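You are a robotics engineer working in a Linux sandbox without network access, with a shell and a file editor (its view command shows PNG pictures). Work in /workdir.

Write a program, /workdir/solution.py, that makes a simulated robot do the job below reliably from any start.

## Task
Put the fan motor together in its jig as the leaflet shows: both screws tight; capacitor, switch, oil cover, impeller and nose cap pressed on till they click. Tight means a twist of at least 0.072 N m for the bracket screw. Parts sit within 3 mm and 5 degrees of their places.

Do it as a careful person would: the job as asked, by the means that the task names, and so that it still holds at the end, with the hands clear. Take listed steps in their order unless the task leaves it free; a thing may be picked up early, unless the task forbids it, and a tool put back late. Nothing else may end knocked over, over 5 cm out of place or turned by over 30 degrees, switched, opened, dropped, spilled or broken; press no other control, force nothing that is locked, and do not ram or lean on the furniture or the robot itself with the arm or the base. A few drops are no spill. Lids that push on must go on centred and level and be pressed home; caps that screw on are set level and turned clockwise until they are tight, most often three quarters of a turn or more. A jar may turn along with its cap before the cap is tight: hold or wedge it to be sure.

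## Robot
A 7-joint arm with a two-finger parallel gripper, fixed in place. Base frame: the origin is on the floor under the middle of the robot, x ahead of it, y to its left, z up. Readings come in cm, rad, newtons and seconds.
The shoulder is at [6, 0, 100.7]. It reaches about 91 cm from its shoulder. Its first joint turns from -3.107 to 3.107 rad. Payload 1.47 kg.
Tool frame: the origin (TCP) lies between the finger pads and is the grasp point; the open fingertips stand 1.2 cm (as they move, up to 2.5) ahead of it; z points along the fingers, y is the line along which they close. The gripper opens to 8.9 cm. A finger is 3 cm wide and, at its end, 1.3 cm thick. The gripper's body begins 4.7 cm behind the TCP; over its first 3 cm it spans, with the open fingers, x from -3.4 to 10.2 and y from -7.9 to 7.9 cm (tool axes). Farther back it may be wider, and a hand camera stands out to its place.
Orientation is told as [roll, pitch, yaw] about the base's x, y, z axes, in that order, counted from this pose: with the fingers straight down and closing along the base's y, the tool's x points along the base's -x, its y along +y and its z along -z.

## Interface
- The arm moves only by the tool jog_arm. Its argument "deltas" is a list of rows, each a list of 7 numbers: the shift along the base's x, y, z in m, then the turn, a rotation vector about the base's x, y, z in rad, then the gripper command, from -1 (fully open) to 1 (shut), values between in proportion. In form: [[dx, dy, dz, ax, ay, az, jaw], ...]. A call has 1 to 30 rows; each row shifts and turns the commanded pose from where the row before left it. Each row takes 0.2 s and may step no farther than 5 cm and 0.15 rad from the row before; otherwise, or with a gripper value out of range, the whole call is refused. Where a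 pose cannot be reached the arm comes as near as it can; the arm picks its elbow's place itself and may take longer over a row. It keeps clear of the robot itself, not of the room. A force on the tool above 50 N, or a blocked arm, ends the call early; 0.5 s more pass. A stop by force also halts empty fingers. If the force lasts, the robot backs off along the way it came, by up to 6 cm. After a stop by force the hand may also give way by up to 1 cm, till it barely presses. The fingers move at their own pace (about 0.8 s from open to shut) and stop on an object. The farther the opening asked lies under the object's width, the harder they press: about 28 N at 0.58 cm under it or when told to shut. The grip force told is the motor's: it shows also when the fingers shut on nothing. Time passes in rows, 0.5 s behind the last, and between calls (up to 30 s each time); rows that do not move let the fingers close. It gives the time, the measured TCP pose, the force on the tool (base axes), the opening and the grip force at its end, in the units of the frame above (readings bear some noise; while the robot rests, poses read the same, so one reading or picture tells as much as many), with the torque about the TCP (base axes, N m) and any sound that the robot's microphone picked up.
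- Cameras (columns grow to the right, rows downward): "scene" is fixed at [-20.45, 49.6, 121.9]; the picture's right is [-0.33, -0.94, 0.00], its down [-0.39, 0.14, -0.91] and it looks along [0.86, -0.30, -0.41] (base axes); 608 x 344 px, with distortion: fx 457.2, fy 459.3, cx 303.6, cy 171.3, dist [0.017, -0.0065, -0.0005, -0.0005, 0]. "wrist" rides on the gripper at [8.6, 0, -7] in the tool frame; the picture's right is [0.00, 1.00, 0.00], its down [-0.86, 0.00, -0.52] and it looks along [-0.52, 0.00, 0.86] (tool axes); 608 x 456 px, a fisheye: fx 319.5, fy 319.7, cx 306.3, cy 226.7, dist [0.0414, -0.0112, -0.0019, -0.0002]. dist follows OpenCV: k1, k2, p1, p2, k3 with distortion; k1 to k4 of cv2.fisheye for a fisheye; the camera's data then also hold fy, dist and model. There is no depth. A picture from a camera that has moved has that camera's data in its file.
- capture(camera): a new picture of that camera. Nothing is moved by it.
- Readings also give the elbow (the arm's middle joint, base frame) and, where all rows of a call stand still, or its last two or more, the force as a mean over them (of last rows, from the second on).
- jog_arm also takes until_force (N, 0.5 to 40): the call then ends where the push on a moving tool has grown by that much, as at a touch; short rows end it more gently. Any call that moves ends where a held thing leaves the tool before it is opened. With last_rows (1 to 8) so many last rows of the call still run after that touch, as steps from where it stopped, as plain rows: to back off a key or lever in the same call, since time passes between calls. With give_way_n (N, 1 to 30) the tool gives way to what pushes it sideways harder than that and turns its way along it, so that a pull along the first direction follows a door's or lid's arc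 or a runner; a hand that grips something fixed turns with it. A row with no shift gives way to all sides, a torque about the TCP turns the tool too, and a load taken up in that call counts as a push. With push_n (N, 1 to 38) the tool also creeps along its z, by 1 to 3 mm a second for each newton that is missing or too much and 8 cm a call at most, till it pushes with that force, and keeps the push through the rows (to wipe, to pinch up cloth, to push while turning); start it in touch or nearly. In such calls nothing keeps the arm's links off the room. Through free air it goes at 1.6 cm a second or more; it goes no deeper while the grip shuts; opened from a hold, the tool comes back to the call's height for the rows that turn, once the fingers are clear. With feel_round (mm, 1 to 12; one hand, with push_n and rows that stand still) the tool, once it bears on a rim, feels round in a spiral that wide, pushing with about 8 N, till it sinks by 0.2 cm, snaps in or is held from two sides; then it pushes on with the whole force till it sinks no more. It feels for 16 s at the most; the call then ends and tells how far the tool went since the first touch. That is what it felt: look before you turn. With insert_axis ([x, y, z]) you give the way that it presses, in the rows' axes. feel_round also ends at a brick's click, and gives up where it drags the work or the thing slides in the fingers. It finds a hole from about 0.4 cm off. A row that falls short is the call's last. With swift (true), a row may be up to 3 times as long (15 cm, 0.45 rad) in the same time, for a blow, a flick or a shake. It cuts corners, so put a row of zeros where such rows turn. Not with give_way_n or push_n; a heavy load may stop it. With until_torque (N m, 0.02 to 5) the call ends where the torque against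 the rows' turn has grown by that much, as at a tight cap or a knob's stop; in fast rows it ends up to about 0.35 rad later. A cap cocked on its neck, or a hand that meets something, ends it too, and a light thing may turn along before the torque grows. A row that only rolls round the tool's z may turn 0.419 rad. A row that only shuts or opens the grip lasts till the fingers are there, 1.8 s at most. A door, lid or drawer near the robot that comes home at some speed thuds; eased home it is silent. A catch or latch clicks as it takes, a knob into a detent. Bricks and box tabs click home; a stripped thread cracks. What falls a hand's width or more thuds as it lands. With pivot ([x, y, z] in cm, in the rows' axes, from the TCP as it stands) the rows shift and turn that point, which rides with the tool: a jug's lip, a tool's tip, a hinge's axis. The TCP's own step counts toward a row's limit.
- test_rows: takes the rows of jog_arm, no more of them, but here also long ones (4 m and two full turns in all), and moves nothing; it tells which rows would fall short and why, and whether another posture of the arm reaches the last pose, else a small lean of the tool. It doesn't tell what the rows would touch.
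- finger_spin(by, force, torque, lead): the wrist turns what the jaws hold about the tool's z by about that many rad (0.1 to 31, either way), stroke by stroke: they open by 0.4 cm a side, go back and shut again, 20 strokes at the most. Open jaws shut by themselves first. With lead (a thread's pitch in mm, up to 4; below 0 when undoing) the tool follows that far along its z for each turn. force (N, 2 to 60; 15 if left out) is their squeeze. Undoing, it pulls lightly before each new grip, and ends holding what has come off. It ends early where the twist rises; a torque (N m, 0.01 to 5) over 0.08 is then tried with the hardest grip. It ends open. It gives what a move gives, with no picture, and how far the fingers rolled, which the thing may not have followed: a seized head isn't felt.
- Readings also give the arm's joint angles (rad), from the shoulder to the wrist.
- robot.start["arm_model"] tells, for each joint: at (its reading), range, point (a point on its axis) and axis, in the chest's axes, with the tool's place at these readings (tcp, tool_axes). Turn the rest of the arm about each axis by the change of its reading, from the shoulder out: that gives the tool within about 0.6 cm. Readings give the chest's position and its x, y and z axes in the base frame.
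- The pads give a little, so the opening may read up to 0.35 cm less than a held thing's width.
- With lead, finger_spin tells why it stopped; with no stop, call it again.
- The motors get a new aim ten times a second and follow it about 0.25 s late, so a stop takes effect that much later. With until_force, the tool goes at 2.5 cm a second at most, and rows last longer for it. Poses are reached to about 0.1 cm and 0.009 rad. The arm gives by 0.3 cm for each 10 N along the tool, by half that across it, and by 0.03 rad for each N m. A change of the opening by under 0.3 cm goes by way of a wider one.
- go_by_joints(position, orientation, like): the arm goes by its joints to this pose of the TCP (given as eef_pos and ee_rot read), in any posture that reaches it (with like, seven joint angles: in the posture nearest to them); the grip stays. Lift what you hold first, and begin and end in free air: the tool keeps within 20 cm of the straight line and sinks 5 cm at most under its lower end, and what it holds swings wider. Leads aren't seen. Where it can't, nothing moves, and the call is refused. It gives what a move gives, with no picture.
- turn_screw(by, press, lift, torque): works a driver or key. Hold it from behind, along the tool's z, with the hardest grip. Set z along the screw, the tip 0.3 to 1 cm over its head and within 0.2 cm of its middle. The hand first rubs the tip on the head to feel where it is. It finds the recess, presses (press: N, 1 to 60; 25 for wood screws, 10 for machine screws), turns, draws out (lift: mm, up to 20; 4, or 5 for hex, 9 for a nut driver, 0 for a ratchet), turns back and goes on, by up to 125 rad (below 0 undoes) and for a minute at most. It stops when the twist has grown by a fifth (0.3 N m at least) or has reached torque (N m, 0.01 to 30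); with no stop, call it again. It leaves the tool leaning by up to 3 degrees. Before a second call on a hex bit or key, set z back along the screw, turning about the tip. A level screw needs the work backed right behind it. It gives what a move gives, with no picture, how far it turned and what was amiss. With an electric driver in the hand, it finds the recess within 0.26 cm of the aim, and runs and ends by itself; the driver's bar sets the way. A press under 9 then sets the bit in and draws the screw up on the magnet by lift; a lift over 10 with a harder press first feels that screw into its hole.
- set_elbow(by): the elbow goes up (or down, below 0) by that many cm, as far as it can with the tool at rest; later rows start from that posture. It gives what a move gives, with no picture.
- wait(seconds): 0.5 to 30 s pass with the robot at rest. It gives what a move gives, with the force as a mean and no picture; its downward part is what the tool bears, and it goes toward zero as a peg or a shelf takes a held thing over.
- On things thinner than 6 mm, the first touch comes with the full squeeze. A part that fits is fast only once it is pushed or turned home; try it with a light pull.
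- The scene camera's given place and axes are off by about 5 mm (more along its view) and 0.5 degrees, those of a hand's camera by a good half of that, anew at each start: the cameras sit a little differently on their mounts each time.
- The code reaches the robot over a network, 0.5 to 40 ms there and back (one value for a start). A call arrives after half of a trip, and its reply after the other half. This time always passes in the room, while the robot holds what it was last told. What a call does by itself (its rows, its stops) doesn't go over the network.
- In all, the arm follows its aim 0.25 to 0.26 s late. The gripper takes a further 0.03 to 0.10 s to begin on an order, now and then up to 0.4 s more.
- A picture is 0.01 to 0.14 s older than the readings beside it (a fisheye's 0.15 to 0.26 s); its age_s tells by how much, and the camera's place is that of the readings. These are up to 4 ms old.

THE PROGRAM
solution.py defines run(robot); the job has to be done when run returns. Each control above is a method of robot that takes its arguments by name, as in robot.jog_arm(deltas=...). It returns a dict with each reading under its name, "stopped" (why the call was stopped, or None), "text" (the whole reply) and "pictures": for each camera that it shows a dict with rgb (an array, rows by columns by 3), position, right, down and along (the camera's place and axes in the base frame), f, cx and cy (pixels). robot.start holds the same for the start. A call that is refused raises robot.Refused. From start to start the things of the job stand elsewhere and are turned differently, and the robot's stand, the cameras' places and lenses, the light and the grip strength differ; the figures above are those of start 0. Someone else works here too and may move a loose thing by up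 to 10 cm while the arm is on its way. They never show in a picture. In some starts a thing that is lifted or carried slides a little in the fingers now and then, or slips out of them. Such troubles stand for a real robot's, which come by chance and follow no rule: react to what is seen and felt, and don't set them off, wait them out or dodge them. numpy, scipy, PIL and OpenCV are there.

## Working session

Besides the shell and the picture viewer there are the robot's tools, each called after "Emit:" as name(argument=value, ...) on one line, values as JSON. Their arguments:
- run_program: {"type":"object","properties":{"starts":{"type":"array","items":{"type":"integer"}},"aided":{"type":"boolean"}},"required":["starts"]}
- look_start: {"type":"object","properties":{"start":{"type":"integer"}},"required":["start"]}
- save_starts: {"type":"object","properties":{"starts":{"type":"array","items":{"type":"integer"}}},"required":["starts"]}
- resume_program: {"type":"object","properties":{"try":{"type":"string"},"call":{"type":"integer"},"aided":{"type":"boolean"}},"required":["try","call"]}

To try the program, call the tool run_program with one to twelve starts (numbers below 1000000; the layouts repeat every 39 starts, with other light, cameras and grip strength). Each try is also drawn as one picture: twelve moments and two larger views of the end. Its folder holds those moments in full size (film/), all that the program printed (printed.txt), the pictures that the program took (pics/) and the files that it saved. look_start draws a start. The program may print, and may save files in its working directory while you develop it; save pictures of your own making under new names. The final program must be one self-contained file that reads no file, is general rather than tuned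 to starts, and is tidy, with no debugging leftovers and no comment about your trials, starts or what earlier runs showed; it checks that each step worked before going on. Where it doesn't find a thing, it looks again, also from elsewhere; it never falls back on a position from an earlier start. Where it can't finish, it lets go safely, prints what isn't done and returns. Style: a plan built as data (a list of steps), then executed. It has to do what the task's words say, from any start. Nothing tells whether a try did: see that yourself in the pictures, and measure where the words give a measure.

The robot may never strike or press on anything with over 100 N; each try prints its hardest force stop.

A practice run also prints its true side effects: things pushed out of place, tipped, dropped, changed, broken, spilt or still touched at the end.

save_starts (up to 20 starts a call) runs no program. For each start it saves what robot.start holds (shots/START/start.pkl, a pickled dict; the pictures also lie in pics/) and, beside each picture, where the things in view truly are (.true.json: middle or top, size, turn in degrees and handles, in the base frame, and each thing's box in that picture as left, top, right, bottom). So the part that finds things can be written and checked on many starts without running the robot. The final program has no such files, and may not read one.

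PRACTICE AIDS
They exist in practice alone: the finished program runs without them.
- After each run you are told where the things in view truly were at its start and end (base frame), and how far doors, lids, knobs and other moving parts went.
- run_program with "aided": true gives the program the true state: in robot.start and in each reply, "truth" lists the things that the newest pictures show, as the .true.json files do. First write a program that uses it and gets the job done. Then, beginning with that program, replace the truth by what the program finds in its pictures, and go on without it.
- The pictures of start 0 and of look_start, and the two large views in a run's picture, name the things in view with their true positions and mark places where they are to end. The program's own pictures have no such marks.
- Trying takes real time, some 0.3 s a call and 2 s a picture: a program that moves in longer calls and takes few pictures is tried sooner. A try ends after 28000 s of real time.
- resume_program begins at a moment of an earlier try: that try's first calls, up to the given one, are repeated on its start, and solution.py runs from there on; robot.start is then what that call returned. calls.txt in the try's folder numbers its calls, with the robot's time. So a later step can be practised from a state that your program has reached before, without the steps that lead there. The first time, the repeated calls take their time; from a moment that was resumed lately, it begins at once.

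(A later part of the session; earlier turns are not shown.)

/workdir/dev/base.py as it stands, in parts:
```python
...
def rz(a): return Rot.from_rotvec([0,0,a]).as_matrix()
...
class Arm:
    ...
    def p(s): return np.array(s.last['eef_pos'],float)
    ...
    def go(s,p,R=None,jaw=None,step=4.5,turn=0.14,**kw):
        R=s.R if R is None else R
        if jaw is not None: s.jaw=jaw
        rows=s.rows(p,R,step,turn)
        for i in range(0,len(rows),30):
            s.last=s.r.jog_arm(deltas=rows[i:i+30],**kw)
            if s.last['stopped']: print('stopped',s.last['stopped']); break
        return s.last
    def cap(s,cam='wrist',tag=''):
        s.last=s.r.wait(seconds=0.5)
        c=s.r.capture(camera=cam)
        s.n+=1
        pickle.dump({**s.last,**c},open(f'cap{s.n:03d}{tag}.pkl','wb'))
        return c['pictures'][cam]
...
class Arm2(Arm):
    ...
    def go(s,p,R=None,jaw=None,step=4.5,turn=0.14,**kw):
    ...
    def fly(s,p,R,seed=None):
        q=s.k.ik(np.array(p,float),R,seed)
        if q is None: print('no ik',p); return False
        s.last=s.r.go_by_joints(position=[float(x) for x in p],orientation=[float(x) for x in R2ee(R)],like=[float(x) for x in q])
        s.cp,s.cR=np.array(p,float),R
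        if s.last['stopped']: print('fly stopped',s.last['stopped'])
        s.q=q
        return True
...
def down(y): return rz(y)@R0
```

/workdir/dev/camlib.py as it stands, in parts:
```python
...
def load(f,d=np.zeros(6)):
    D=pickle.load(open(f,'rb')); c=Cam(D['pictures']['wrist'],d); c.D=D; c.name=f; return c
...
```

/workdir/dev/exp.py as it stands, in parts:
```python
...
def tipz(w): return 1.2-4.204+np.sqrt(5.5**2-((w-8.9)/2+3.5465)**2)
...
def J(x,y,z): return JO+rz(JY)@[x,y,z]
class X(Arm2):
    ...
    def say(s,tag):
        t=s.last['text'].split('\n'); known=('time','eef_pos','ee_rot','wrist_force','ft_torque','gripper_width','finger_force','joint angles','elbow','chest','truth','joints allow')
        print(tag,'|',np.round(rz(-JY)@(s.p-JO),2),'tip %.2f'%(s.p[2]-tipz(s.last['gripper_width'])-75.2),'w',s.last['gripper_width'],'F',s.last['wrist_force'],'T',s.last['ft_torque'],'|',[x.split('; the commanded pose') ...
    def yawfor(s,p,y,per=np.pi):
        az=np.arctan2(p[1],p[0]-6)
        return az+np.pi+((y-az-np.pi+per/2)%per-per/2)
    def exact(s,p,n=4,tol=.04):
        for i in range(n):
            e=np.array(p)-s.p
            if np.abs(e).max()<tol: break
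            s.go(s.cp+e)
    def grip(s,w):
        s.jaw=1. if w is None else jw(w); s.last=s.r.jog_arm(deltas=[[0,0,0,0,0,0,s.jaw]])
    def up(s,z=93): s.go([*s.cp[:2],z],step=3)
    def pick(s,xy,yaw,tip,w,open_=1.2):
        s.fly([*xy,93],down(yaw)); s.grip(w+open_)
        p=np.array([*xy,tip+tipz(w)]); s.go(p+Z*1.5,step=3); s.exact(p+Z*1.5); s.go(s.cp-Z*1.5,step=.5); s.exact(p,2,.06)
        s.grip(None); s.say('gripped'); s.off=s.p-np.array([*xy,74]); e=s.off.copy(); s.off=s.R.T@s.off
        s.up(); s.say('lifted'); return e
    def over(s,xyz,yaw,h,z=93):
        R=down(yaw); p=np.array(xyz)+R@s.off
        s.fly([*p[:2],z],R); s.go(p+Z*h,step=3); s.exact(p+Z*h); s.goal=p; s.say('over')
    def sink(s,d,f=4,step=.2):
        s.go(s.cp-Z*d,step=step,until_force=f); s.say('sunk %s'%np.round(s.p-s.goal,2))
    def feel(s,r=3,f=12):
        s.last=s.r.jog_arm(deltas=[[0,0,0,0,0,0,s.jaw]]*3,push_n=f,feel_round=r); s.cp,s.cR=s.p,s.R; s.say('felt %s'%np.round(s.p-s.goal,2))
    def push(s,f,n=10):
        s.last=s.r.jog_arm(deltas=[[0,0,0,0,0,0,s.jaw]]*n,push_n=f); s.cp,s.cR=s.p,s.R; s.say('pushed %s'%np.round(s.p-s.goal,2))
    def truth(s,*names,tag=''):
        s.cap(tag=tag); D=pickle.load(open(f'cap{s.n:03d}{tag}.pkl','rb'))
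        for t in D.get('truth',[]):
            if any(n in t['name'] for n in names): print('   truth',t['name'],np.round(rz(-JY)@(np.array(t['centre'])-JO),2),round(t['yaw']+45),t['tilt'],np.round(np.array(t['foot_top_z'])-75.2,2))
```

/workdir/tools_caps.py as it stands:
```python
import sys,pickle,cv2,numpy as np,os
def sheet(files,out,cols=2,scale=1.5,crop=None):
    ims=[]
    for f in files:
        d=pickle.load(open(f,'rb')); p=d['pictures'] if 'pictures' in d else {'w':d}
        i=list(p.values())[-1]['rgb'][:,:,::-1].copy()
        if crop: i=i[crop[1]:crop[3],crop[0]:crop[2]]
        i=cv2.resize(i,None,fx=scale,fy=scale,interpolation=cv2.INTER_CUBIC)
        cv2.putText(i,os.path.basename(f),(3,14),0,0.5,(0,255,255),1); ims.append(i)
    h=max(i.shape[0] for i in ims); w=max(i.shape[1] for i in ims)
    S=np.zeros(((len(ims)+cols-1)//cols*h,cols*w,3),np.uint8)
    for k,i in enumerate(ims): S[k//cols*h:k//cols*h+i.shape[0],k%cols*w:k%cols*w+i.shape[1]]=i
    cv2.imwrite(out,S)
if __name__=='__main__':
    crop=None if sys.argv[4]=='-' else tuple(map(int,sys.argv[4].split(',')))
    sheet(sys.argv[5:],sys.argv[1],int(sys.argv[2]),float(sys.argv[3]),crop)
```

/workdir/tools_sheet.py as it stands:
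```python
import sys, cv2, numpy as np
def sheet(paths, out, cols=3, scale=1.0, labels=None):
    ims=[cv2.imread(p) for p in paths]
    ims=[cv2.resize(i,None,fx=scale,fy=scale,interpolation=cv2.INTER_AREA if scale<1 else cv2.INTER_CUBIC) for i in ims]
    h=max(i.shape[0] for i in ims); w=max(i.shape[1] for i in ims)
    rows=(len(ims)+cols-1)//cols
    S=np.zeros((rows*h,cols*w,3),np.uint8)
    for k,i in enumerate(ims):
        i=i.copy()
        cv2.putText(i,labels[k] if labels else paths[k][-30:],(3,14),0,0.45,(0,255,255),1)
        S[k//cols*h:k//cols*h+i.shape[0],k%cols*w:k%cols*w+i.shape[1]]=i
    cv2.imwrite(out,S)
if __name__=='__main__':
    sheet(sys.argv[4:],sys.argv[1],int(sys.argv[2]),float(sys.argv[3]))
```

Emit:
resume_program(try="011_start3", call=167, aided=true)

```text
start 3: the program ran to its end; ended at 272 s after 10 calls; force stops 0; side effects: none; picture: runs/012_start3/film.png
truly, at the start (base frame, cm): motor foot bracket middle [17.2, 47.7, 76.8], turned 44.0 degrees; plain bush middle [29.6, 41.0, 74.8], turned -93.0 degrees; wound stator middle [32.5, 52.1, 75.8], turned -18.0 degrees; rotor middle [47.1, 28.0, 79.3], turned 175.0 degrees; shaft spacer middle [46.1, 13.2, 74.5], turned 61.0 degrees; motor top bracket middle [38.8, 58.9, 74.6], turned 121.0 degrees; flanged bush middle [55.9, 13.9, 74.8], turned 103.0 degrees; run capacitor middle [51.7, 33.0, 74.7], turned 50.0 degrees; bracket screw middle [45.1, 51.7, 75.0], turned 1.0 degrees; speed switch middle [48.4, 18.5, 74.7], turned 45.0 degrees; oil cover middle [66.8, 21.5, 74.6], turned -51.0 degrees; fan impeller middle [48.7, 44.0, 75.1], turned -45.0 degrees; nose cap middle [41.8, 15.9, 75.0], turned 18.0 degrees; green cross screwdriver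 middle [64.5, 31.6, 75.5], turned -45.0 degrees; leaflet middle [63.8, 53.8, 87.3], turned -46.0 degrees
truly, at the end (base frame, cm): motor foot bracket middle [38.3, 31.1, 78.0], turned -45.0 degrees; plain bush middle [25.7, 48.5, 74.8], turned -86.0 degrees; wound stator middle [38.3, 31.0, 78.3], turned -45.0 degrees; rotor middle [38.3, 31.0, 80.9], turned 171.0 degrees; motor top bracket middle [38.3, 31.0, 80.9], turned -44.0 degrees; flanged bush middle [55.9, 13.9, 74.8], turned 103.0 degrees; run capacitor middle [51.7, 33.0, 74.7], turned 50.0 degrees; bracket screw middle [36.0, 33.3, 81.9], turned 52.0 degrees; bracket screw middle [62.1, 14.0, 75.0], turned 152.0 degrees; speed switch middle [48.4, 18.5, 74.7], turned 45.0 degrees; oil cover middle [66.8, 21.5, 74.6], turned -51.0 degrees; fan impeller middle [48.7, 44.0, 75.1], turned -45.0 degrees; nose cap middle [41.8, 15.9, 75.0], turned 18.0 degrees; green cross screwdriver middle [64.5, 31.6, 75.5], turned -45.0 degrees; protection card middle [22.2, 62.7, 76.3], turned -45.0 degrees; leaflet middle [63.8, 53.8, 87.3], turned -46.0 degrees
spin | [-4.13  0.06 10.3 ] tip 7.88 w 0.0 F [-0.1, 0.4, -0.3] T [-0.03, 0.01, 0.04] | ['mean force: [0.1, -0.08, 0.3]', 'fingers rolled: 1.047', 'strokes: 1', 'stopped: the grip shut on nothing']
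{'stopped': 'the grip shut on nothing', 'time': 264.9, 'wrist_force': [-0.1, 0.4, -0.3], 'mean force': [0.1, -0.08, 0.3], 'ft_torque': [-0.03, 0.01, 0.04], 'gripper_width': 0.0, 'finger_force': 22.8, 'fingers rolled': 1.047, 'strokes': 1, 'pictures': {}}
   truth bracket screw [-3.04  0.02  6.7 ] 97 76 [5.8 7.5]
   truth bracket screw [29.06  4.8  -0.2 ] 197 0 [-1.2  0.8]
spin | [-4.13  0.06 10.3 ] tip 7.88 w 0.0 F [-0.1, 0.4, 0.6] T [-0.02, 0.0, 0.03] | ['mean force: [0.01, -0.08, -0.22]', 'fingers rolled: 0.0', 'strokes: 0', 'stopped: the jaws are shut, and hold nothing']
{'stopped': 'the jaws are shut, and hold nothing', 'time': 268.1, 'wrist_force': [-0.1, 0.4, 0.6], 'mean force': [0.01, -0.08, -0.22], 'ft_torque': [-0.02, 0.0, 0.03], 'gripper_width': 0.0, 'finger_force': 23.0, 'fingers rolled': 0.0, 'strokes': 0, 'pictures': {}}
   truth bracket screw [-3.04  0.02  6.7 ] 97 76 [5.8 7.5]
   truth bracket screw [29.06  4.8  -0.2 ] 197 0 [-1.2  0.8]
spin | [-4.12  0.05 10.3 ] tip 7.88 w 0.0 F [1.0, -0.7, 0.0] T [-0.01, -0.01, -0.01] | ['mean force: [-0.12, 0.04, 0.04]', 'fingers rolled: 0.0', 'strokes: 0', 'stopped: the jaws are shut, and hold nothing']
{'stopped': 'the jaws are shut, and hold nothing', 'time': 271.1, 'wrist_force': [1.0, -0.7, 0.0], 'mean force': [-0.12, 0.04, 0.04], 'ft_torque': [-0.01, -0.01, -0.01], 'gripper_width': 0.0, 'finger_force': 23.3, 'fingers rolled': 0.0, 'strokes': 0, 'pictures': {}}
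   truth bracket screw [-3.04  0.02  6.7 ] 97 76 [5.8 7.5]
   truth bracket screw [29.06  4.8  -0.2 ] 197 0 [-1.2  0.8]
```

```bash
cd /workdir; cat runs/012_start3/calls.txt | tail -12; ls runs/012_start3/film; python3 tools_caps.py tmp/a.png 2 2 154,120,454,400 runs/011_start3/cap0{19,20}*.pkl runs/012_start3/cap001spin.pkl 2>&1 | tail -1; ls runs/011_start3/
```

```text
166 245.9 s jog_arm
167 246.9 s wait
168 247.6 s jog_arm
169 264.9 s finger_spin
170 266.0 s wait
171 266.0 s capture
172 268.1 s finger_spin
173 269.1 s wait
174 269.1 s capture
175 271.1 s finger_spin
176 272.2 s wait
177 272.2 s capture
00_0s.png
01_17s.png
02_29s.png
03_46s.png
04_77s.png
05_104s.png
06_115s.png
07_146s.png
08_173s.png
09_205s.png
10_230s.png
11_272s.png
FileNotFoundError: [Errno 2] No such file or directory: 'runs/011_start3/cap020*.pkl'
calls.txt
cap001foot.pkl
cap002.pkl
cap003plain.pkl
cap004.pkl
cap005.pkl
cap006stator.pkl
cap007.pkl
cap008.pkl
cap009rotor.pkl
cap010.pkl
cap011.pkl
cap012spacer.pkl
cap013.pkl
cap014.pkl
cap015top.pkl
cap016.pkl
cap017.pkl
cap018screw.pkl
cap019.pkl
film
film.png
pics
printed.txt
solution.py
```

```bash
cd /workdir; python3 tools_caps.py tmp/a.png 3 1.7 154,100,454,400 runs/011_start3/cap018screw.pkl runs/011_start3/cap019.pkl runs/012_start3/cap001spin.pkl
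```

```text
(no output)
```

View /workdir/tmp/a.png

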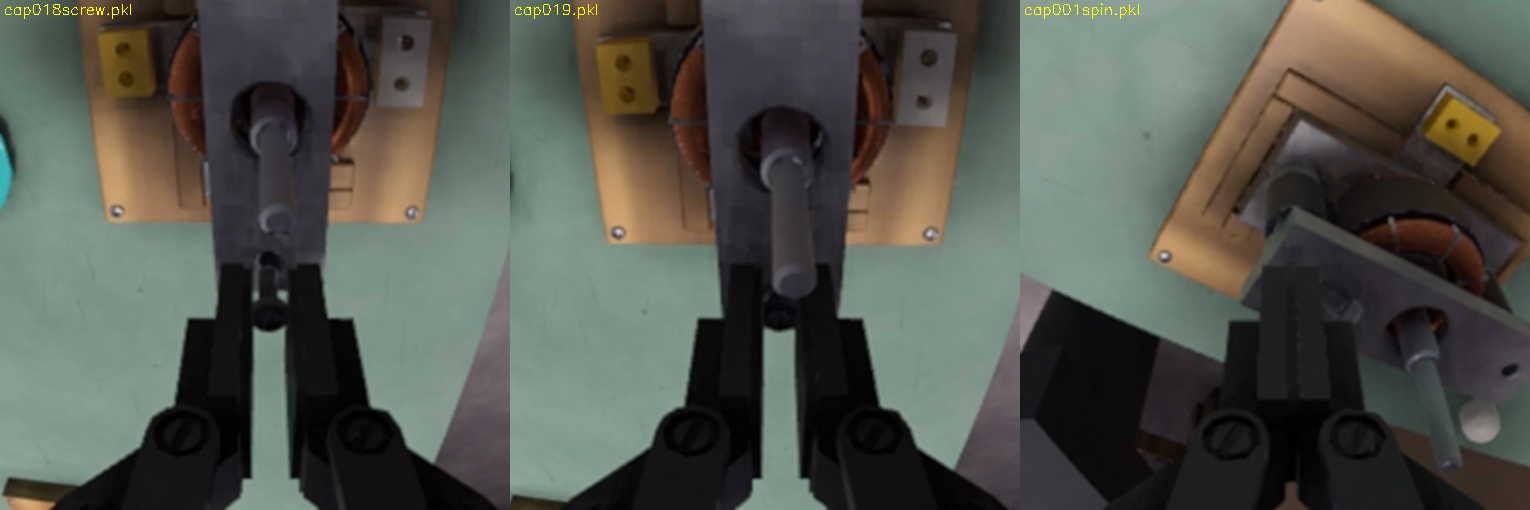

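```bash
cd /workdir; cat > tmp/run.py <<'E'
def run(robot):
    A=X(robot); A.jaw=1.; A.last=robot.jog_arm(deltas=[[0,0,0,0,0,0,1]]); A.cp=A.p; A.cR=A.R; A.say('0'); A.goal=A.p
    A.push(4,5); A.truth('bracket screw')
    for k in range(8):
        for i in range(2):
            A.last=robot.jog_arm(deltas=[[0,0,0,0,0,-.3,1]]*5,push_n=4,until_torque=.1); A.say(f'turn {k} q7 {A.last["joint angles"][6]}')
            if A.last['stopped']: break
        A.truth('bracket screw')
        if A.last['stopped']: break
        A.grip(1.7); A.last=robot.jog_arm(deltas=[[0,0,0,0,0,.3,A.jaw]]*10); A.say('back'); A.grip(None); A.say('grip')
E
cat dev/base.py dev/exp.py tmp/run.py > solution.py
```

```text
(no output)
```

Emit:
resume_program(try="011_start3", call=167, aided=true)

```text
start 3: the program ran to its end; ended at 317 s after 58 calls; force stops 0; side effects: fan bridge is still touched; picture: runs/013_start3/film.png
truly, at the start (base frame, cm): motor foot bracket middle [17.2, 47.7, 76.8], turned 44.0 degrees; plain bush middle [29.6, 41.0, 74.8], turned -93.0 degrees; wound stator middle [32.5, 52.1, 75.8], turned -18.0 degrees; rotor middle [47.1, 28.0, 79.3], turned 175.0 degrees; shaft spacer middle [46.1, 13.2, 74.5], turned 61.0 degrees; motor top bracket middle [38.8, 58.9, 74.6], turned 121.0 degrees; flanged bush middle [55.9, 13.9, 74.8], turned 103.0 degrees; run capacitor middle [51.7, 33.0, 74.7], turned 50.0 degrees; bracket screw middle [45.1, 51.7, 75.0], turned 1.0 degrees; speed switch middle [48.4, 18.5, 74.7], turned 45.0 degrees; oil cover middle [66.8, 21.5, 74.6], turned -51.0 degrees; fan impeller middle [48.7, 44.0, 75.1], turned -45.0 degrees; nose cap middle [41.8, 15.9, 75.0], turned 18.0 degrees; green cross screwdriver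 middle [64.5, 31.6, 75.5], turned -45.0 degrees; leaflet middle [63.8, 53.8, 87.3], turned -46.0 degrees
truly, at the end (base frame, cm): motor foot bracket middle [38.4, 31.2, 78.0], turned -45.0 degrees; plain bush middle [25.7, 48.5, 74.8], turned -86.0 degrees; wound stator middle [38.3, 31.1, 78.3], turned -45.0 degrees; rotor middle [38.3, 31.0, 80.9], turned 148.0 degrees; shaft spacer middle [38.3, 31.0, 80.0], turned 34.0 degrees; motor top bracket middle [38.4, 31.2, 80.9], turned -45.0 degrees; flanged bush middle [55.9, 13.9, 74.8], turned 103.0 degrees; run capacitor middle [51.7, 33.0, 74.7], turned 50.0 degrees; bracket screw middle [31.6, 27.9, 74.9], turned -100.0 degrees; speed switch middle [48.4, 18.5, 74.7], turned 45.0 degrees; fan impeller middle [48.7, 44.0, 75.1], turned -45.0 degrees; nose cap middle [41.8, 15.9, 75.0], turned 18.0 degrees; green cross screwdriver middle [64.5, 31.6, 75.5], turned -45.0 degrees; protection card middle [22.2, 62.7, 76.3], turned -45.0 degrees; leaflet middle [63.8, 53.8, 87.3], turned -46.0 degrees; blade fuse middle [26.0, 66.6, 76.1], turned -45.0 degrees
] | ['mean force: [-0.77, -2.02, 7.08]']
turn 3 q7 1.583 | [-4.02 -0.13  8.8 ] tip 6.38 w 0.0 F [0.1, 0.7, 4.1] T [0.01, 0.02, 0.02] | []
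turn 3 q7 3.067 | [-4.08 -0.11  8.83] tip 6.41 w 0.0 F [0.1, 1.1, 3.9] T [0.04, 0.0, -0.02] | []
   truth bracket screw [-2.34 -6.91 -0.3 ] -55 32 [-1.4  0.9]
   truth bracket screw [29.06  4.8  -0.2 ] 197 0 [-1.2  0.8]
back | [-4.03 -0.12  8.9 ] tip 6.40 w 1.76 F [-2.2, -0.6, 6.8] T [-0.11, -0.03, -0.07] | []
grip | [-4.1  -0.07  8.84] tip 6.42 w 0.02 F [-0.9, 1.0, 4.8] T [0.0, 0.06, -0.02] | ['mean force: [-1.19, -0.65, 6.09]']
turn 4 q7 0.394 | [-4.07 -0.13  8.85] tip 6.43 w 0.02 F [-0.6, -1.5, 2.7] T [0.02, 0.03, 0.02] | ['stopped in row 3: the held thing left the tool']
back | [-4.11 -0.11  8.91] tip 6.41 w 1.76 F [-1.6, 0.2, 3.8] T [-0.03, 0.01, -0.05] | []
grip | [-4.06 -0.01  8.83] tip 6.41 w 0.02 F [2.1, 0.5, 0.5] T [0.02, -0.02, 0.01] | ['mean force: [-0.21, -0.01, 2.19]']
turn 5 q7 -1.079 | [-4.09  0.01  8.82] tip 6.40 w 0.02 F [-0.1, -0.2, 3.0] T [-0.01, 0.01, -0.01] | []
turn 5 q7 0.414 | [-4.08  0.    8.83] tip 6.41 w 0.02 F [-1.1, 0.2, 4.6] T [0.02, -0.02, 0.06] | []
back | [-4.09 -0.05  8.92] tip 6.42 w 1.79 F [-1.5, -0.4, 5.7] T [-0.02, -0.02, -0.08] | []
grip | [-4.16 -0.07  8.82] tip 6.40 w 0.0 F [-1.2, -0.3, 4.6] T [0.04, -0.01, 0.02] | ['mean force: [-0.66, 0.0, 5.23]']
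turn 6 q7 -2.393 | [-4.02 -0.09  8.83] tip 6.41 w 0.0 F [-0.3, -0.3, 2.1] T [-0.02, -0.04, -0.03] | ['stopped in row 2: the held thing left the tool']
   truth bracket screw [-2.34 -6.91 -0.3 ] -55 32 [-1.4  0.9]
   truth bracket screw [29.06  4.8  -0.2 ] 197 0 [-1.2  0.8]
back | [-4.08  0.04  8.9 ] tip 6.40 w 1.77 F [0.0, 0.5, 1.0] T [0.0, 0.01, 0.01] | ['out of reach, approached as far as the arm can: row 6 (row 6: joint 7 at its end (1 is at the shoulder); short by 0.1 cm and 0.297 rad)']
grip | [-4.08  0.02  8.83] tip 6.41 w 0.0 F [0.0, 0.2, 1.6] T [0.03, 0.02, 0.01] | ['mean force: [-0.17, 0.09, 1.48]']
turn 7 q7 -1.567 | [-4.08  0.04  8.82] tip 6.40 w 0.0 F [0.1, -0.4, 4.8] T [-0.03, 0.04, 0.0] | []
turn 7 q7 -0.091 | [-4.13  0.03  8.83] tip 6.41 w 0.0 F [-1.0, 0.2, 5.4] T [0.05, -0.03, -0.05] | []
   truth bracket screw [-2.34 -6.91 -0.3 ] -55 32 [-1.4  0.9]
   truth bracket screw [29.06  4.8  -0.2 ] 197 0 [-1.2  0.8]
back | [-3.95 -0.02  8.92] tip 6.42 w 1.8 F [-2.4, -2.0, 7.6] T [-0.12, 0.07, -0.02] | []
grip | [-4.09 -0.06  8.79] tip 6.37 w 0.02 F [-0.5, 1.0, 5.0] T [-0.04, 0.03, 0.01] | ['mean force: [-0.99, -0.73, 5.64]']
```

```bash
cd /workdir; cut -c1-250 runs/013_start3/printed.txt | grep -v "29.06" | head -24
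```

```text
0 | [-4.06 -0.01 10.6 ] tip 8.12 w 0.88 F [-0.1, -0.4, -0.7] T [0.02, 0.01, 0.0] | ['mean force: [-0.13, -0.21, 0.41]']
pushed [0.02 0.03 0.  ] | [-4.06  0.02 10.6 ] tip 8.12 w 0.88 F [-1.2, -0.8, 2.9] T [-0.04, 0.06, -0.01] | ['mean force: [-0.17, -0.55, 3.5]']
   truth bracket screw [-4.18  0.02  7.4 ] -134 1 [6.4 8.4]
turn 0 q7 3.063 | [-4.08  0.   10.59] tip 8.11 w 0.88 F [-0.5, 0.5, 5.1] T [0.02, 0.02, 0.05] | ['out of reach, approached as far as the arm can: row 5 (row 5: joint 7 at its end (1 is at the shoulder); short by 0.0 cm and 0.07 rad)']
turn 0 q7 3.063 | [-4.08  0.   10.59] tip 8.11 w 0.88 F [-0.5, -0.1, 5.2] T [-0.02, 0.01, -0.04] | ['out of reach, approached as far as the arm can: row 1 (row 1: joint 7 at its end (1 is at the shoulder); short by 0.0 cm and 0.297 rad)']
   truth bracket screw [-4.11  0.09  7.4 ] 145 1 [6.4 8.4]
back | [-4.03 -0.02 10.34] tip 7.84 w 1.77 F [0.0, 0.5, 0.2] T [0.0, -0.04, 0.03] | []
grip | [-4.08 -0.05 10.33] tip 7.91 w 0.0 F [-0.6, 0.2, 0.1] T [-0.03, 0.0, -0.02] | ['mean force: [0.07, 0.01, 0.16]']
turn 1 q7 1.578 | [-4.07 -0.07  9.58] tip 7.16 w 0.0 F [-0.4, -0.4, 2.1] T [-0.02, -0.05, 0.02] | []
turn 1 q7 3.068 | [-4.05 -0.09  8.82] tip 6.40 w 0.0 F [0.9, -0.3, -1.7] T [-0.01, -0.01, 0.03] | []
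   truth bracket screw [-2.34 -6.91 -0.3 ] -55 32 [-1.4  0.9]
back | [-4.09 -0.08  8.93] tip 6.43 w 1.8 F [-0.9, 0.0, -0.5] T [0.0, -0.03, -0.03] | []
grip | [-4.1  -0.07  8.94] tip 6.52 w 0.0 F [0.2, 0.1, -0.3] T [0.01, -0.02, 0.0] | ['mean force: [0.0, -0.11, -0.05]']
turn 2 q7 1.592 | [-4.05 -0.05  8.82] tip 6.40 w 0.0 F [0.6, -0.7, 4.2] T [-0.01, 0.02, 0.04] | []
turn 2 q7 3.065 | [-4.1  -0.08  8.82] tip 6.40 w 0.0 F [-0.9, -0.6, 6.1] T [-0.04, 0.03, 0.02] | ['out of reach, approached as far as the arm can: row 5 (row 5: joint 7 at its end (1 is at the shoulder); short by 0.0 cm and 0.017 rad)']
   truth bracket screw [-2.34 -6.91 -0.3 ] -55 32 [-1.4  0.9]
back | [-4.01 -0.13  8.93] tip 6.43 w 1.79 F [-1.3, -2.3, 9.6] T [-0.17, -0.07, -0.12] | []
grip | [-3.99 -0.12  8.81] tip 6.39 w 0.0 F [-1.1, -1.9, 6.7] T [-0.08, -0.01, -0.01] | ['mean force: [-0.77, -2.02, 7.08]']
turn 3 q7 1.583 | [-4.02 -0.13  8.8 ] tip 6.38 w 0.0 F [0.1, 0.7, 4.1] T [0.01, 0.02, 0.02] | []
turn 3 q7 3.067 | [-4.08 -0.11  8.83] tip 6.41 w 0.0 F [0.1, 1.1, 3.9] T [0.04, 0.0, -0.02] | []
   truth bracket screw [-2.34 -6.91 -0.3 ] -55 32 [-1.4  0.9]
back | [-4.03 -0.12  8.9 ] tip 6.40 w 1.76 F [-2.2, -0.6, 6.8] T [-0.11, -0.03, -0.07] | []
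grip | [-4.1  -0.07  8.84] tip 6.42 w 0.02 F [-0.9, 1.0, 4.8] T [0.0, 0.06, -0.02] | ['mean force: [-1.19, -0.65, 6.09]']
turn 4 q7 0.394 | [-4.07 -0.13  8.85] tip 6.43 w 0.02 F [-0.6, -1.5, 2.7] T [0.02, 0.03, 0.02] | ['stopped in row 3: the held thing left the tool']
```

```bash
cd /workdir; cat > tmp/run.py <<'E'
def run(robot):
    A=X(robot); A.jaw=1.; A.last=robot.jog_arm(deltas=[[0,0,0,0,0,0,1]]); A.cp=A.p; A.cR=A.R; A.say('0'); A.goal=A.p
    A.feel(3,10); A.truth('bracket screw')
    if A.p[2]>75.2+9.8: return
    A.go(A.cp+Z*.2); A.say('eased')
    for i in range(3):
        A.last=robot.finger_spin(by=12,force=15,torque=0.1,lead=1.0); A.say('spin'); print(A.last['time'],A.last['joint angles']); A.truth('bracket screw',tag='spin')
E
sed -i "s/if any(n in t\['name'\] for n in names):/if any(n in t['name'] for n in names) and np.linalg.norm(np.array(t['centre'])-JO)<25:/" dev/exp.py
cat dev/base.py dev/exp.py tmp/run.py > solution.py
```

```text
(no output)
```

Emit:
resume_program(try="011_start3", call=167, aided=true)

```text
start 3: the program ran to its end; ended at 301 s after 14 calls; force stops 0; side effects: none; picture: runs/014_start3/film.png
truly, at the start (base frame, cm): motor foot bracket middle [17.2, 47.7, 76.8], turned 44.0 degrees; plain bush middle [29.6, 41.0, 74.8], turned -93.0 degrees; wound stator middle [32.5, 52.1, 75.8], turned -18.0 degrees; rotor middle [47.1, 28.0, 79.3], turned 175.0 degrees; shaft spacer middle [46.1, 13.2, 74.5], turned 61.0 degrees; motor top bracket middle [38.8, 58.9, 74.6], turned 121.0 degrees; flanged bush middle [55.9, 13.9, 74.8], turned 103.0 degrees; run capacitor middle [51.7, 33.0, 74.7], turned 50.0 degrees; bracket screw middle [45.1, 51.7, 75.0], turned 1.0 degrees; speed switch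 middle [48.4, 18.5, 74.7], turned 45.0 degrees; oil cover middle [66.8, 21.5, 74.6], turned -51.0 degrees; fan impeller middle [48.7, 44.0, 75.1], turned -45.0 degrees; nose cap middle [41.8, 15.9, 75.0], turned 18.0 degrees; green cross screwdriver middle [64.5, 31.6, 75.5], turned -45.0 degrees; leaflet middle [63.8, 53.8, 87.3], turned -46.0 degrees
truly, at the end (base frame, cm): motor foot bracket middle [38.3, 31.1, 78.0], turned -46.0 degrees; plain bush middle [25.7, 48.5, 74.8], turned -86.0 degrees; wound stator middle [38.2, 31.1, 78.3], turned -46.0 degrees; rotor middle [38.2, 30.8, 80.9], turned 171.0 degrees; shaft spacer middle [38.2, 30.9, 80.0], turned 56.0 degrees; motor top bracket middle [38.2, 31.0, 80.9], turned -46.0 degrees; flanged bush middle [55.9, 13.9, 74.8], turned 103.0 degrees; run capacitor middle [51.7, 33.0, 74.7], turned 50.0 degrees; bracket screw middle [62.1, 14.0, 75.0], turned 152.0 degrees; speed switch middle [48.4, 18.5, 74.7], turned 45.0 degrees; oil cover middle [66.8, 21.5, 74.6], turned -51.0 degrees; fan impeller middle [48.7, 44.0, 75.1], turned -45.0 degrees; nose cap middle [41.8, 15.9, 75.0], turned 18.0 degrees; green cross screwdriver middle [64.5, 31.6, 75.5], turned -45.0 degrees; protection card middle [22.2, 62.7, 76.3], turned -45.0 degrees; leaflet middle [63.8, 53.8, 87.3], turned -46.0 degrees
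0 | [-4.06 -0.01 10.6 ] tip 8.12 w 0.88 F [-0.1, -0.4, -0.7] T [0.02, 0.01, 0.0] | ['mean force: [-0.13, -0.21, 0.41]']
felt [ 0.26 -0.15 -1.31] | [-3.77  0.06  9.29] tip 6.81 w 0.88 F [0.1, 0.1, 0.4] T [-0.02, 0.01, 0.04] | ['mean force: [-0.2, -0.62, 7.01]', 'the tool went since the first touch: [0.25, -0.19, -1.25]', 'stopped in row 3: it sank and bears again, or is held from two sides']
   truth bracket screw [-3.82  0.09  6.3 ] -130 0 [5.3 7.3]
eased | [-3.72  0.1   9.53] tip 7.05 w 0.88 F [-1.3, -0.1, -0.2] T [-0.04, 0.01, 0.0] | []
spin | [-3.91  0.11  9.68] tip 7.19 w 1.48 F [0.7, -0.6, 0.5] T [-0.03, 0.0, -0.02] | ['mean force: [-0.18, -0.29, 0.33]', 'fingers rolled: 1.815', 'strokes: 4', 'stopped: the twist at the wrist rose to the torque asked for']
293.0 [0.672, 0.105, 0.187, 2.29, -0.031, 0.745, -0.278]
   truth bracket screw [-3.89  0.02  6.3 ] 76 0 [5.3 7.3]
spin | [-3.91  0.11  9.68] tip 7.26 w 0.0 F [0.4, -0.1, 0.4] T [0.03, 0.0, 0.03] | ['mean force: [0.05, 0.07, -0.28]', 'fingers rolled: 0.0', 'strokes: 0', 'stopped: the jaws are shut, and hold nothing']
296.7 [0.672, 0.105, 0.187, 2.29, -0.031, 0.745, -0.278]
spin | [-3.91  0.11  9.68] tip 7.26 w 0.0 F [0.9, 0.5, -0.1] T [0.0, -0.02, -0.01] | ['mean force: [-0.07, 0.15, -0.09]', 'fingers rolled: 0.0', 'strokes: 0', 'stopped: the jaws are shut, and hold nothing']
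299.8 [0.672, 0.105, 0.187, 2.29, -0.031, 0.745, -0.278]
```

```bash
cd /workdir; cat > tmp/run.py <<'E'
def run(robot):
    A=X(robot); A.jaw=1.; A.last=robot.jog_arm(deltas=[[0,0,0,0,0,0,1]]); A.cp=A.p; A.cR=A.R; A.say('0'); A.goal=A.p
    A.feel(3,10); A.truth('bracket screw')
    if A.p[2]>75.2+9.8: return
    for k in range(9):
        A.grip(1.7); n=int((A.last['joint angles'][6]+2.9)/.4)
        A.last=robot.jog_arm(deltas=[[0,0,0,0,0,.4,A.jaw]]*n); A.grip(None); A.say('grip')
        A.last=robot.jog_arm(deltas=[[0,0,0,0,0,-.2,1]]*28,push_n=3,until_torque=.12); A.say(f'turn {k} q7 {A.last["joint angles"][6]}')
        st=A.last['stopped']
        A.truth('bracket screw')
        if st: break
E
cat dev/base.py dev/exp.py tmp/run.py > solution.py
```

```text
(no output)
```

Emit:
resume_program(try="011_start3", call=167, aided=true)

```text
start 3: the program ran to its end; ended at 265 s after 10 calls; force stops 0; side effects: fan rotor is still touched; fan screw0 is still touched; picture: runs/015_start3/film.png
truly, at the start (base frame, cm): motor foot bracket middle [17.2, 47.7, 76.8], turned 44.0 degrees; plain bush middle [29.6, 41.0, 74.8], turned -93.0 degrees; wound stator middle [32.5, 52.1, 75.8], turned -18.0 degrees; rotor middle [47.1, 28.0, 79.3], turned 175.0 degrees; shaft spacer middle [46.1, 13.2, 74.5], turned 61.0 degrees; motor top bracket middle [38.8, 58.9, 74.6], turned 121.0 degrees; flanged bush middle [55.9, 13.9, 74.8], turned 103.0 degrees; run capacitor middle [51.7, 33.0, 74.7], turned 50.0 degrees; bracket screw middle [45.1, 51.7, 75.0], turned 1.0 degrees; speed switch middle [48.4, 18.5, 74.7], turned 45.0 degrees; oil cover middle [66.8, 21.5, 74.6], turned -51.0 degrees; fan impeller middle [48.7, 44.0, 75.1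], turned -45.0 degrees; nose cap middle [41.8, 15.9, 75.0], turned 18.0 degrees; green cross screwdriver middle [64.5, 31.6, 75.5], turned -45.0 degrees; leaflet middle [63.8, 53.8, 87.3], turned -46.0 degrees
truly, at the end (base frame, cm): motor foot bracket middle [38.3, 31.1, 78.0], turned -46.0 degrees; plain bush middle [25.7, 48.5, 74.8], turned -86.0 degrees; wound stator middle [38.2, 31.0, 78.3], turned -46.0 degrees; rotor middle [37.9, 30.6, 80.9], turned 167.0 degrees; shaft spacer middle [38.0, 30.7, 80.0], turned 53.0 degrees; motor top bracket middle [38.1, 30.9, 81.0], turned -46.0 degrees; flanged bush middle [55.9, 13.9, 74.8], turned 103.0 degrees; run capacitor middle [51.7, 33.0, 74.7], turned 50.0 degrees; bracket screw middle [35.4, 33.9, 81.4], turned 17.0 degrees; speed switch middle [48.4, 18.5, 74.7], turned 45.0 degrees; fan impeller middle [48.7, 44.0, 75.1], turned -45.0 degrees; nose cap middle [41.8, 15.9, 75.0], turned 18.0 degrees; green cross screwdriver middle [64.5, 31.6, 75.5], turned -45.0 degrees; protection card middle [22.2, 62.7, 76.3], turned -45.0 degrees; leaflet middle [63.8, 53.8, 87.3], turned -46.0 degrees; blade fuse middle [26.0, 66.6, 76.1], turned -45.0 degrees
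0 | [-4.06 -0.01 10.6 ] tip 8.12 w 0.88 F [-0.1, -0.4, -0.7] T [0.02, 0.01, 0.0] | ['mean force: [-0.13, -0.21, 0.41]']
felt [ 0.26 -0.15 -1.31] | [-3.77  0.06  9.29] tip 6.81 w 0.88 F [0.1, 0.1, 0.4] T [-0.02, 0.01, 0.04] | ['mean force: [-0.2, -0.62, 7.01]', 'the tool went since the first touch: [0.25, -0.19, -1.25]', 'stopped in row 3: it sank and bears again, or is held from two sides']
   truth bracket screw [-3.82  0.09  6.3 ] -130 0 [5.3 7.3]
grip | [-3.81  0.15  9.18] tip 6.70 w 0.89 F [-1.7, 1.8, -0.4] T [-0.01, 0.03, 0.03] | ['mean force: [-1.03, 1.38, -0.27]']
turn 0 q7 0.283 | [-3.88  0.06  9.14] tip 6.66 w 0.89 F [-0.3, 0.0, 0.6] T [-0.1, 0.04, 0.04] | ['stopped in row 17: the torque grew by the amount asked']
   truth bracket screw [-3.89  0.02  6.2 ] 62 0 [5.2 7.2]
```

```bash
cd /workdir; cat > tmp/run.py <<'E'
def run(robot):
    A=X(robot); U=-8
    A.fly(J(U,-20,18),down(A.yawfor(J(U,-20,0),JY)))
    for w,angs,ds in ((0.9,(0,90,35,60),(.5,1.5,2.5,3.2,3.8,4.4,5,6,7,8)),(5.6,(90,),(.5,2.5,3.5,4.5,5.5,6.5,8))):
        A.grip(w)
        for a in angs:
            yaw=A.yawfor(J(U,-15,0),JY+np.pi/2+np.radians(a)); out=[]; v=-11.2-w/2-2.5
            A.fly(J(U,-20,8),down(yaw))
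            for d in ds:
                z=-1.2+tipz(w)-d
                A.go(J(U,-21,z)); A.go(J(U,v-(2 if d<5.8 else 4.5),z),until_force=5); A.go(J(U,-11,z),step=.2,until_force=2.5)
                p=rz(-JY)@(A.p-JO); v=p[1]; out.append((round(-1.2+tipz(w)-p[2],2),round(-11.2-v,2))); A.go(J(U,-21,z))
            print(w,A.last['gripper_width'],a,[tuple(map(float,o)) for o in out])
            A.go(J(U,-21,8))
E
cat dev/base.py dev/exp.py tmp/run.py > solution.py
```

```text
(no output)
```

Emit:
run_program(starts=[3], aided=true)

```text
start 3: the program ran to its end; ended at 341 s after 202 calls; force stops 7, the hardest at 81 N; side effects: none; picture: runs/016_start3/film.png
truly, at the start (base frame, cm): motor foot bracket middle [17.2, 47.7, 76.8], turned 44.0 degrees; plain bush middle [29.6, 41.0, 74.8], turned -93.0 degrees; wound stator middle [32.5, 52.1, 75.8], turned -18.0 degrees; rotor middle [47.1, 28.0, 79.3], turned 175.0 degrees; shaft spacer middle [46.1, 13.2, 74.5], turned 61.0 degrees; motor top bracket middle [38.8, 58.9, 74.6], turned 121.0 degrees; flanged bush middle [55.9, 13.9, 74.8], turned 103.0 degrees; run capacitor middle [51.7, 33.0, 74.7], turned 50.0 degrees; bracket screw middle [45.1, 51.7, 75.0], turned 1.0 degrees; speed switch middle [48.4, 18.5, 74.7], turned 45.0 degrees; oil cover middle [66.8, 21.5, 74.6], turned -51.0 degrees; fan impeller middle [48.7, 44.0, 75.1], turned -45.0 degrees; nose cap middle [41.8, 15.9, 75.0], turned 18.0 degrees; green cross screwdriver middle [64.5, 31.6, 75.5], turned -45.0 degrees; leaflet middle [63.8, 53.8, 87.3], turned -46.0 degrees
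truly, at the end (base frame, cm): motor foot bracket middle [17.2, 47.7, 76.8], turned 44.0 degrees; plain bush middle [29.6, 41.0, 74.8], turned -93.0 degrees; wound stator middle [32.5, 52.1, 75.8], turned -18.0 degrees; rotor middle [47.1, 28.0, 79.3], turned 175.0 degrees; shaft spacer middle [46.1, 13.2, 74.5], turned 61.0 degrees; motor top bracket middle [38.8, 58.9, 74.6], turned 121.0 degrees; run capacitor middle [51.7, 33.0, 74.7], turned 50.0 degrees; bracket screw middle [45.1, 51.7, 75.0], turned 1.0 degrees; speed switch middle [48.4, 18.5, 74.7], turned 45.0 degrees; oil cover middle [66.8, 21.5, 74.6], turned -51.0 degrees; fan impeller middle [48.7, 44.0, 75.1], turned -45.0 degrees; nose cap middle [41.8, 15.9, 75.0], turned 18.0 degrees; yellow link bar middle [11.7, 59.0, 74.8], turned -45.0 degrees; protection card middle [22.2, 62.7, 76.3], turned -45.0 degrees; blade fuse middle [26.0, 66.6, 76.1], turned -45.0 degrees; lithium cell middle [16.5, 68.1, 77.6], turned -45.0 degrees
0.9 0.97 0 [(-0.36, -0.31), (-0.4, -0.22), (-0.37, -0.16), (-0.36, -0.39), (-0.31, -0.53), (-0.31, -0.58), (0.49, 1.77), (4.74, 1.78), (6.86, 1.78), (6.88, 1.79)]
0.9 0.95 90 [(-0.2, -0.33), (-0.22, -0.3), (-0.0, 0.83), (3.0, 2.33), (3.42, 2.36), (3.76, 2.39), (4.84, 4.85), (5.88, 4.93), (6.75, 4.99), (6.83, 4.99)]
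0.9 0.81 35 [(-0.45, -0.37), (-0.4, -0.44), (-0.35, -0.89), (-0.25, -0.87), (-0.21, -0.85), (-0.15, -0.91), (-0.02, 2.18), (0.06, 1.93), (0.14, 1.61), (0.14, 1.49)]
0.9 0.86 60 [(-0.2, -0.32), (-0.05, -0.17), (-0.16, -0.15), (-0.02, 0.39), (3.26, 2.47), (3.74, 3.64), (4.85, 4.24), (6.07, 4.34), (6.66, 4.38), (6.8, 4.39)]
5.6 5.64 90 [(-0.42, -0.36), (-0.43, -1.01), (2.36, 4.63), (3.82, 4.74), (4.16, 4.76), (4.38, 4.87), (4.45, 4.91)]
```

```bash
cd /workdir; ls runs/016_start3/film; head -14 runs/016_start3/calls.txt; python3 tools_sheet.py tmp/a.png 3 0.9 runs/016_start3/film/0[1-6]*.png
```

```text
00_0s.png
01_21s.png
02_46s.png
03_72s.png
04_95s.png
05_117s.png
06_146s.png
07_177s.png
08_213s.png
09_252s.png
10_298s.png
11_341s.png
1 2.1 s go_by_joints
2 3.8 s jog_arm
3 6.3 s go_by_joints
4 7.2 s jog_arm
5 9.7 s jog_arm
6 15.4 s jog_arm
7 16.6 s jog_arm
8 17.3 s jog_arm
9 21.1 s jog_arm
10 23.6 s jog_arm
11 24.9 s jog_arm
12 25.6 s jog_arm
13 29.4 s jog_arm
14 31.9 s jog_arm
```

View /workdir/tmp/a.png

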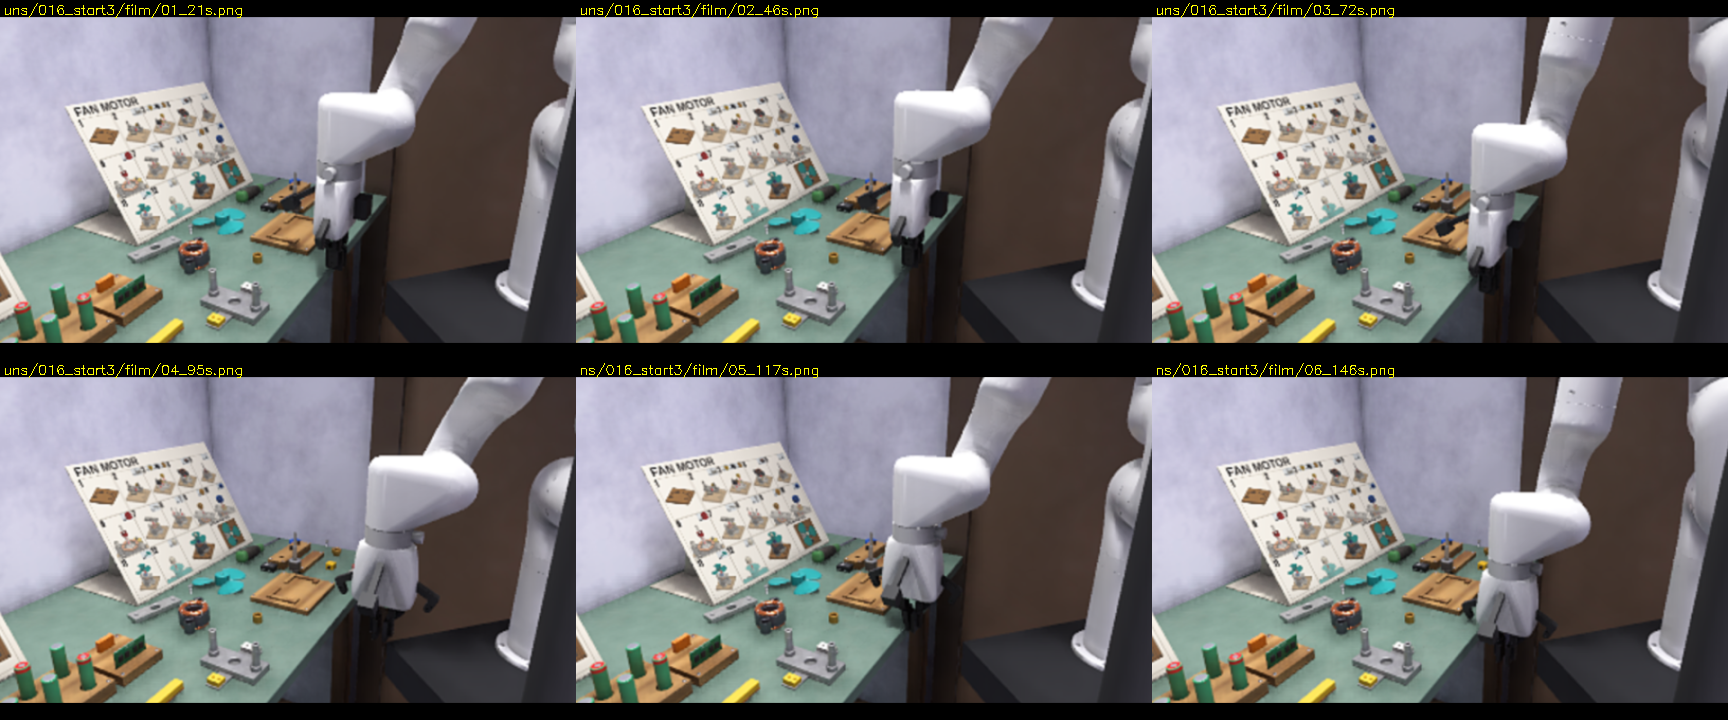

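```bash
cd /workdir
cat > tmp/run.py <<'E'
def run(robot):
    A=X(robot); fy=np.radians(43.47)
    post=np.array([17.22,47.611])+rz(fy)[:2,0]*-4
    y=A.yawfor(post,fy+np.pi/2); A.pick(post,y,76.6,1.2)
    A.over(J(-4,0,0),y-fy+JY,1.0); A.sink(1.5); A.grip(2.5); A.up(); A.truth('foot')
    y=A.yawfor([29.57,40.97],JY); A.fly([29.574,40.973,93],down(y)); A.go([29.574,40.973,82]); A.cap(); 
    D=pickle.load(open(f'cap{A.n:03d}.pkl','rb')); c=[t['centre'] for t in D['truth'] if 'plain' in t['name']][0]; print(c); A.up()
    A.pick(c[:2],y,75.0,1.76)
    A.over(J(0,0,.4),y,1.1); A.sink(1.6); A.feel(); A.grip(3); A.up(); A.truth('plain','foot')
    sy=np.radians(-17.68); y=A.yawfor([32.45,52.14],sy); A.pick([32.452,52.143],y,76.3,5.6)
    A.over(J(0,0,1.3),A.yawfor(JO,JY),4.5); A.sink(5); A.grip(6.6); A.up(); A.truth('stator')
    y=A.yawfor([47.06,28.02],JY); A.pick([47.062,28.019],y,79.3,1.0)
    A.over(J(0,0,.4),A.yawfor(JO,JY),5); A.sink(5.5); A.feel(); A.grip(2); A.up(); A.truth('rotor')
    y=A.yawfor([46.06,13.19],JY); A.pick([46.058,13.193],y,74.3,1.6)
    A.over(J(0,0,5.0),A.yawfor(JO,JY),6.5); A.sink(6.5); A.grip(2.6); A.up(); A.truth('spacer','rotor')
    ty=np.radians(121.44); y=A.yawfor([38.8,58.9],ty); A.pick([38.792,58.912],y,74.55,3.0)
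    A.over(J(0,0,5.05),A.yawfor(JO,JY),6.5); A.sink(7); A.feel(); A.grip(4); A.up(); A.truth('top','spacer','rotor','foot')
    y=A.yawfor([45,51.7],JY); A.pick([45.024,51.709],y,75.3,.86)
    y=A.yawfor(JO,JY); A.over(J(-4,0,5.3),y,1.6); A.sink(2); A.feel(3,8); A.truth('bracket screw')
    if A.p[2]>75.2+9.8: return
    A.go(A.cp,down(y-.8),step=.2); 
    for k in range(30):
        A.grip(1.7); A.go(A.cp,down(y+.8)); A.grip(None)
        A.last=robot.jog_arm(deltas=[[0,0,0,0,0,-.16,1]]*10,push_n=2,until_torque=.1); A.say(f'turn {k} q7 {A.last["joint angles"][6]}'); A.cp,A.cR=A.p,A.R
        st=A.last['stopped']
        if k%4==3 or st: A.truth('bracket screw')
        if st: break
E
cat dev/base.py dev/exp.py tmp/run.py > solution.py
```

```text
(no output)
```

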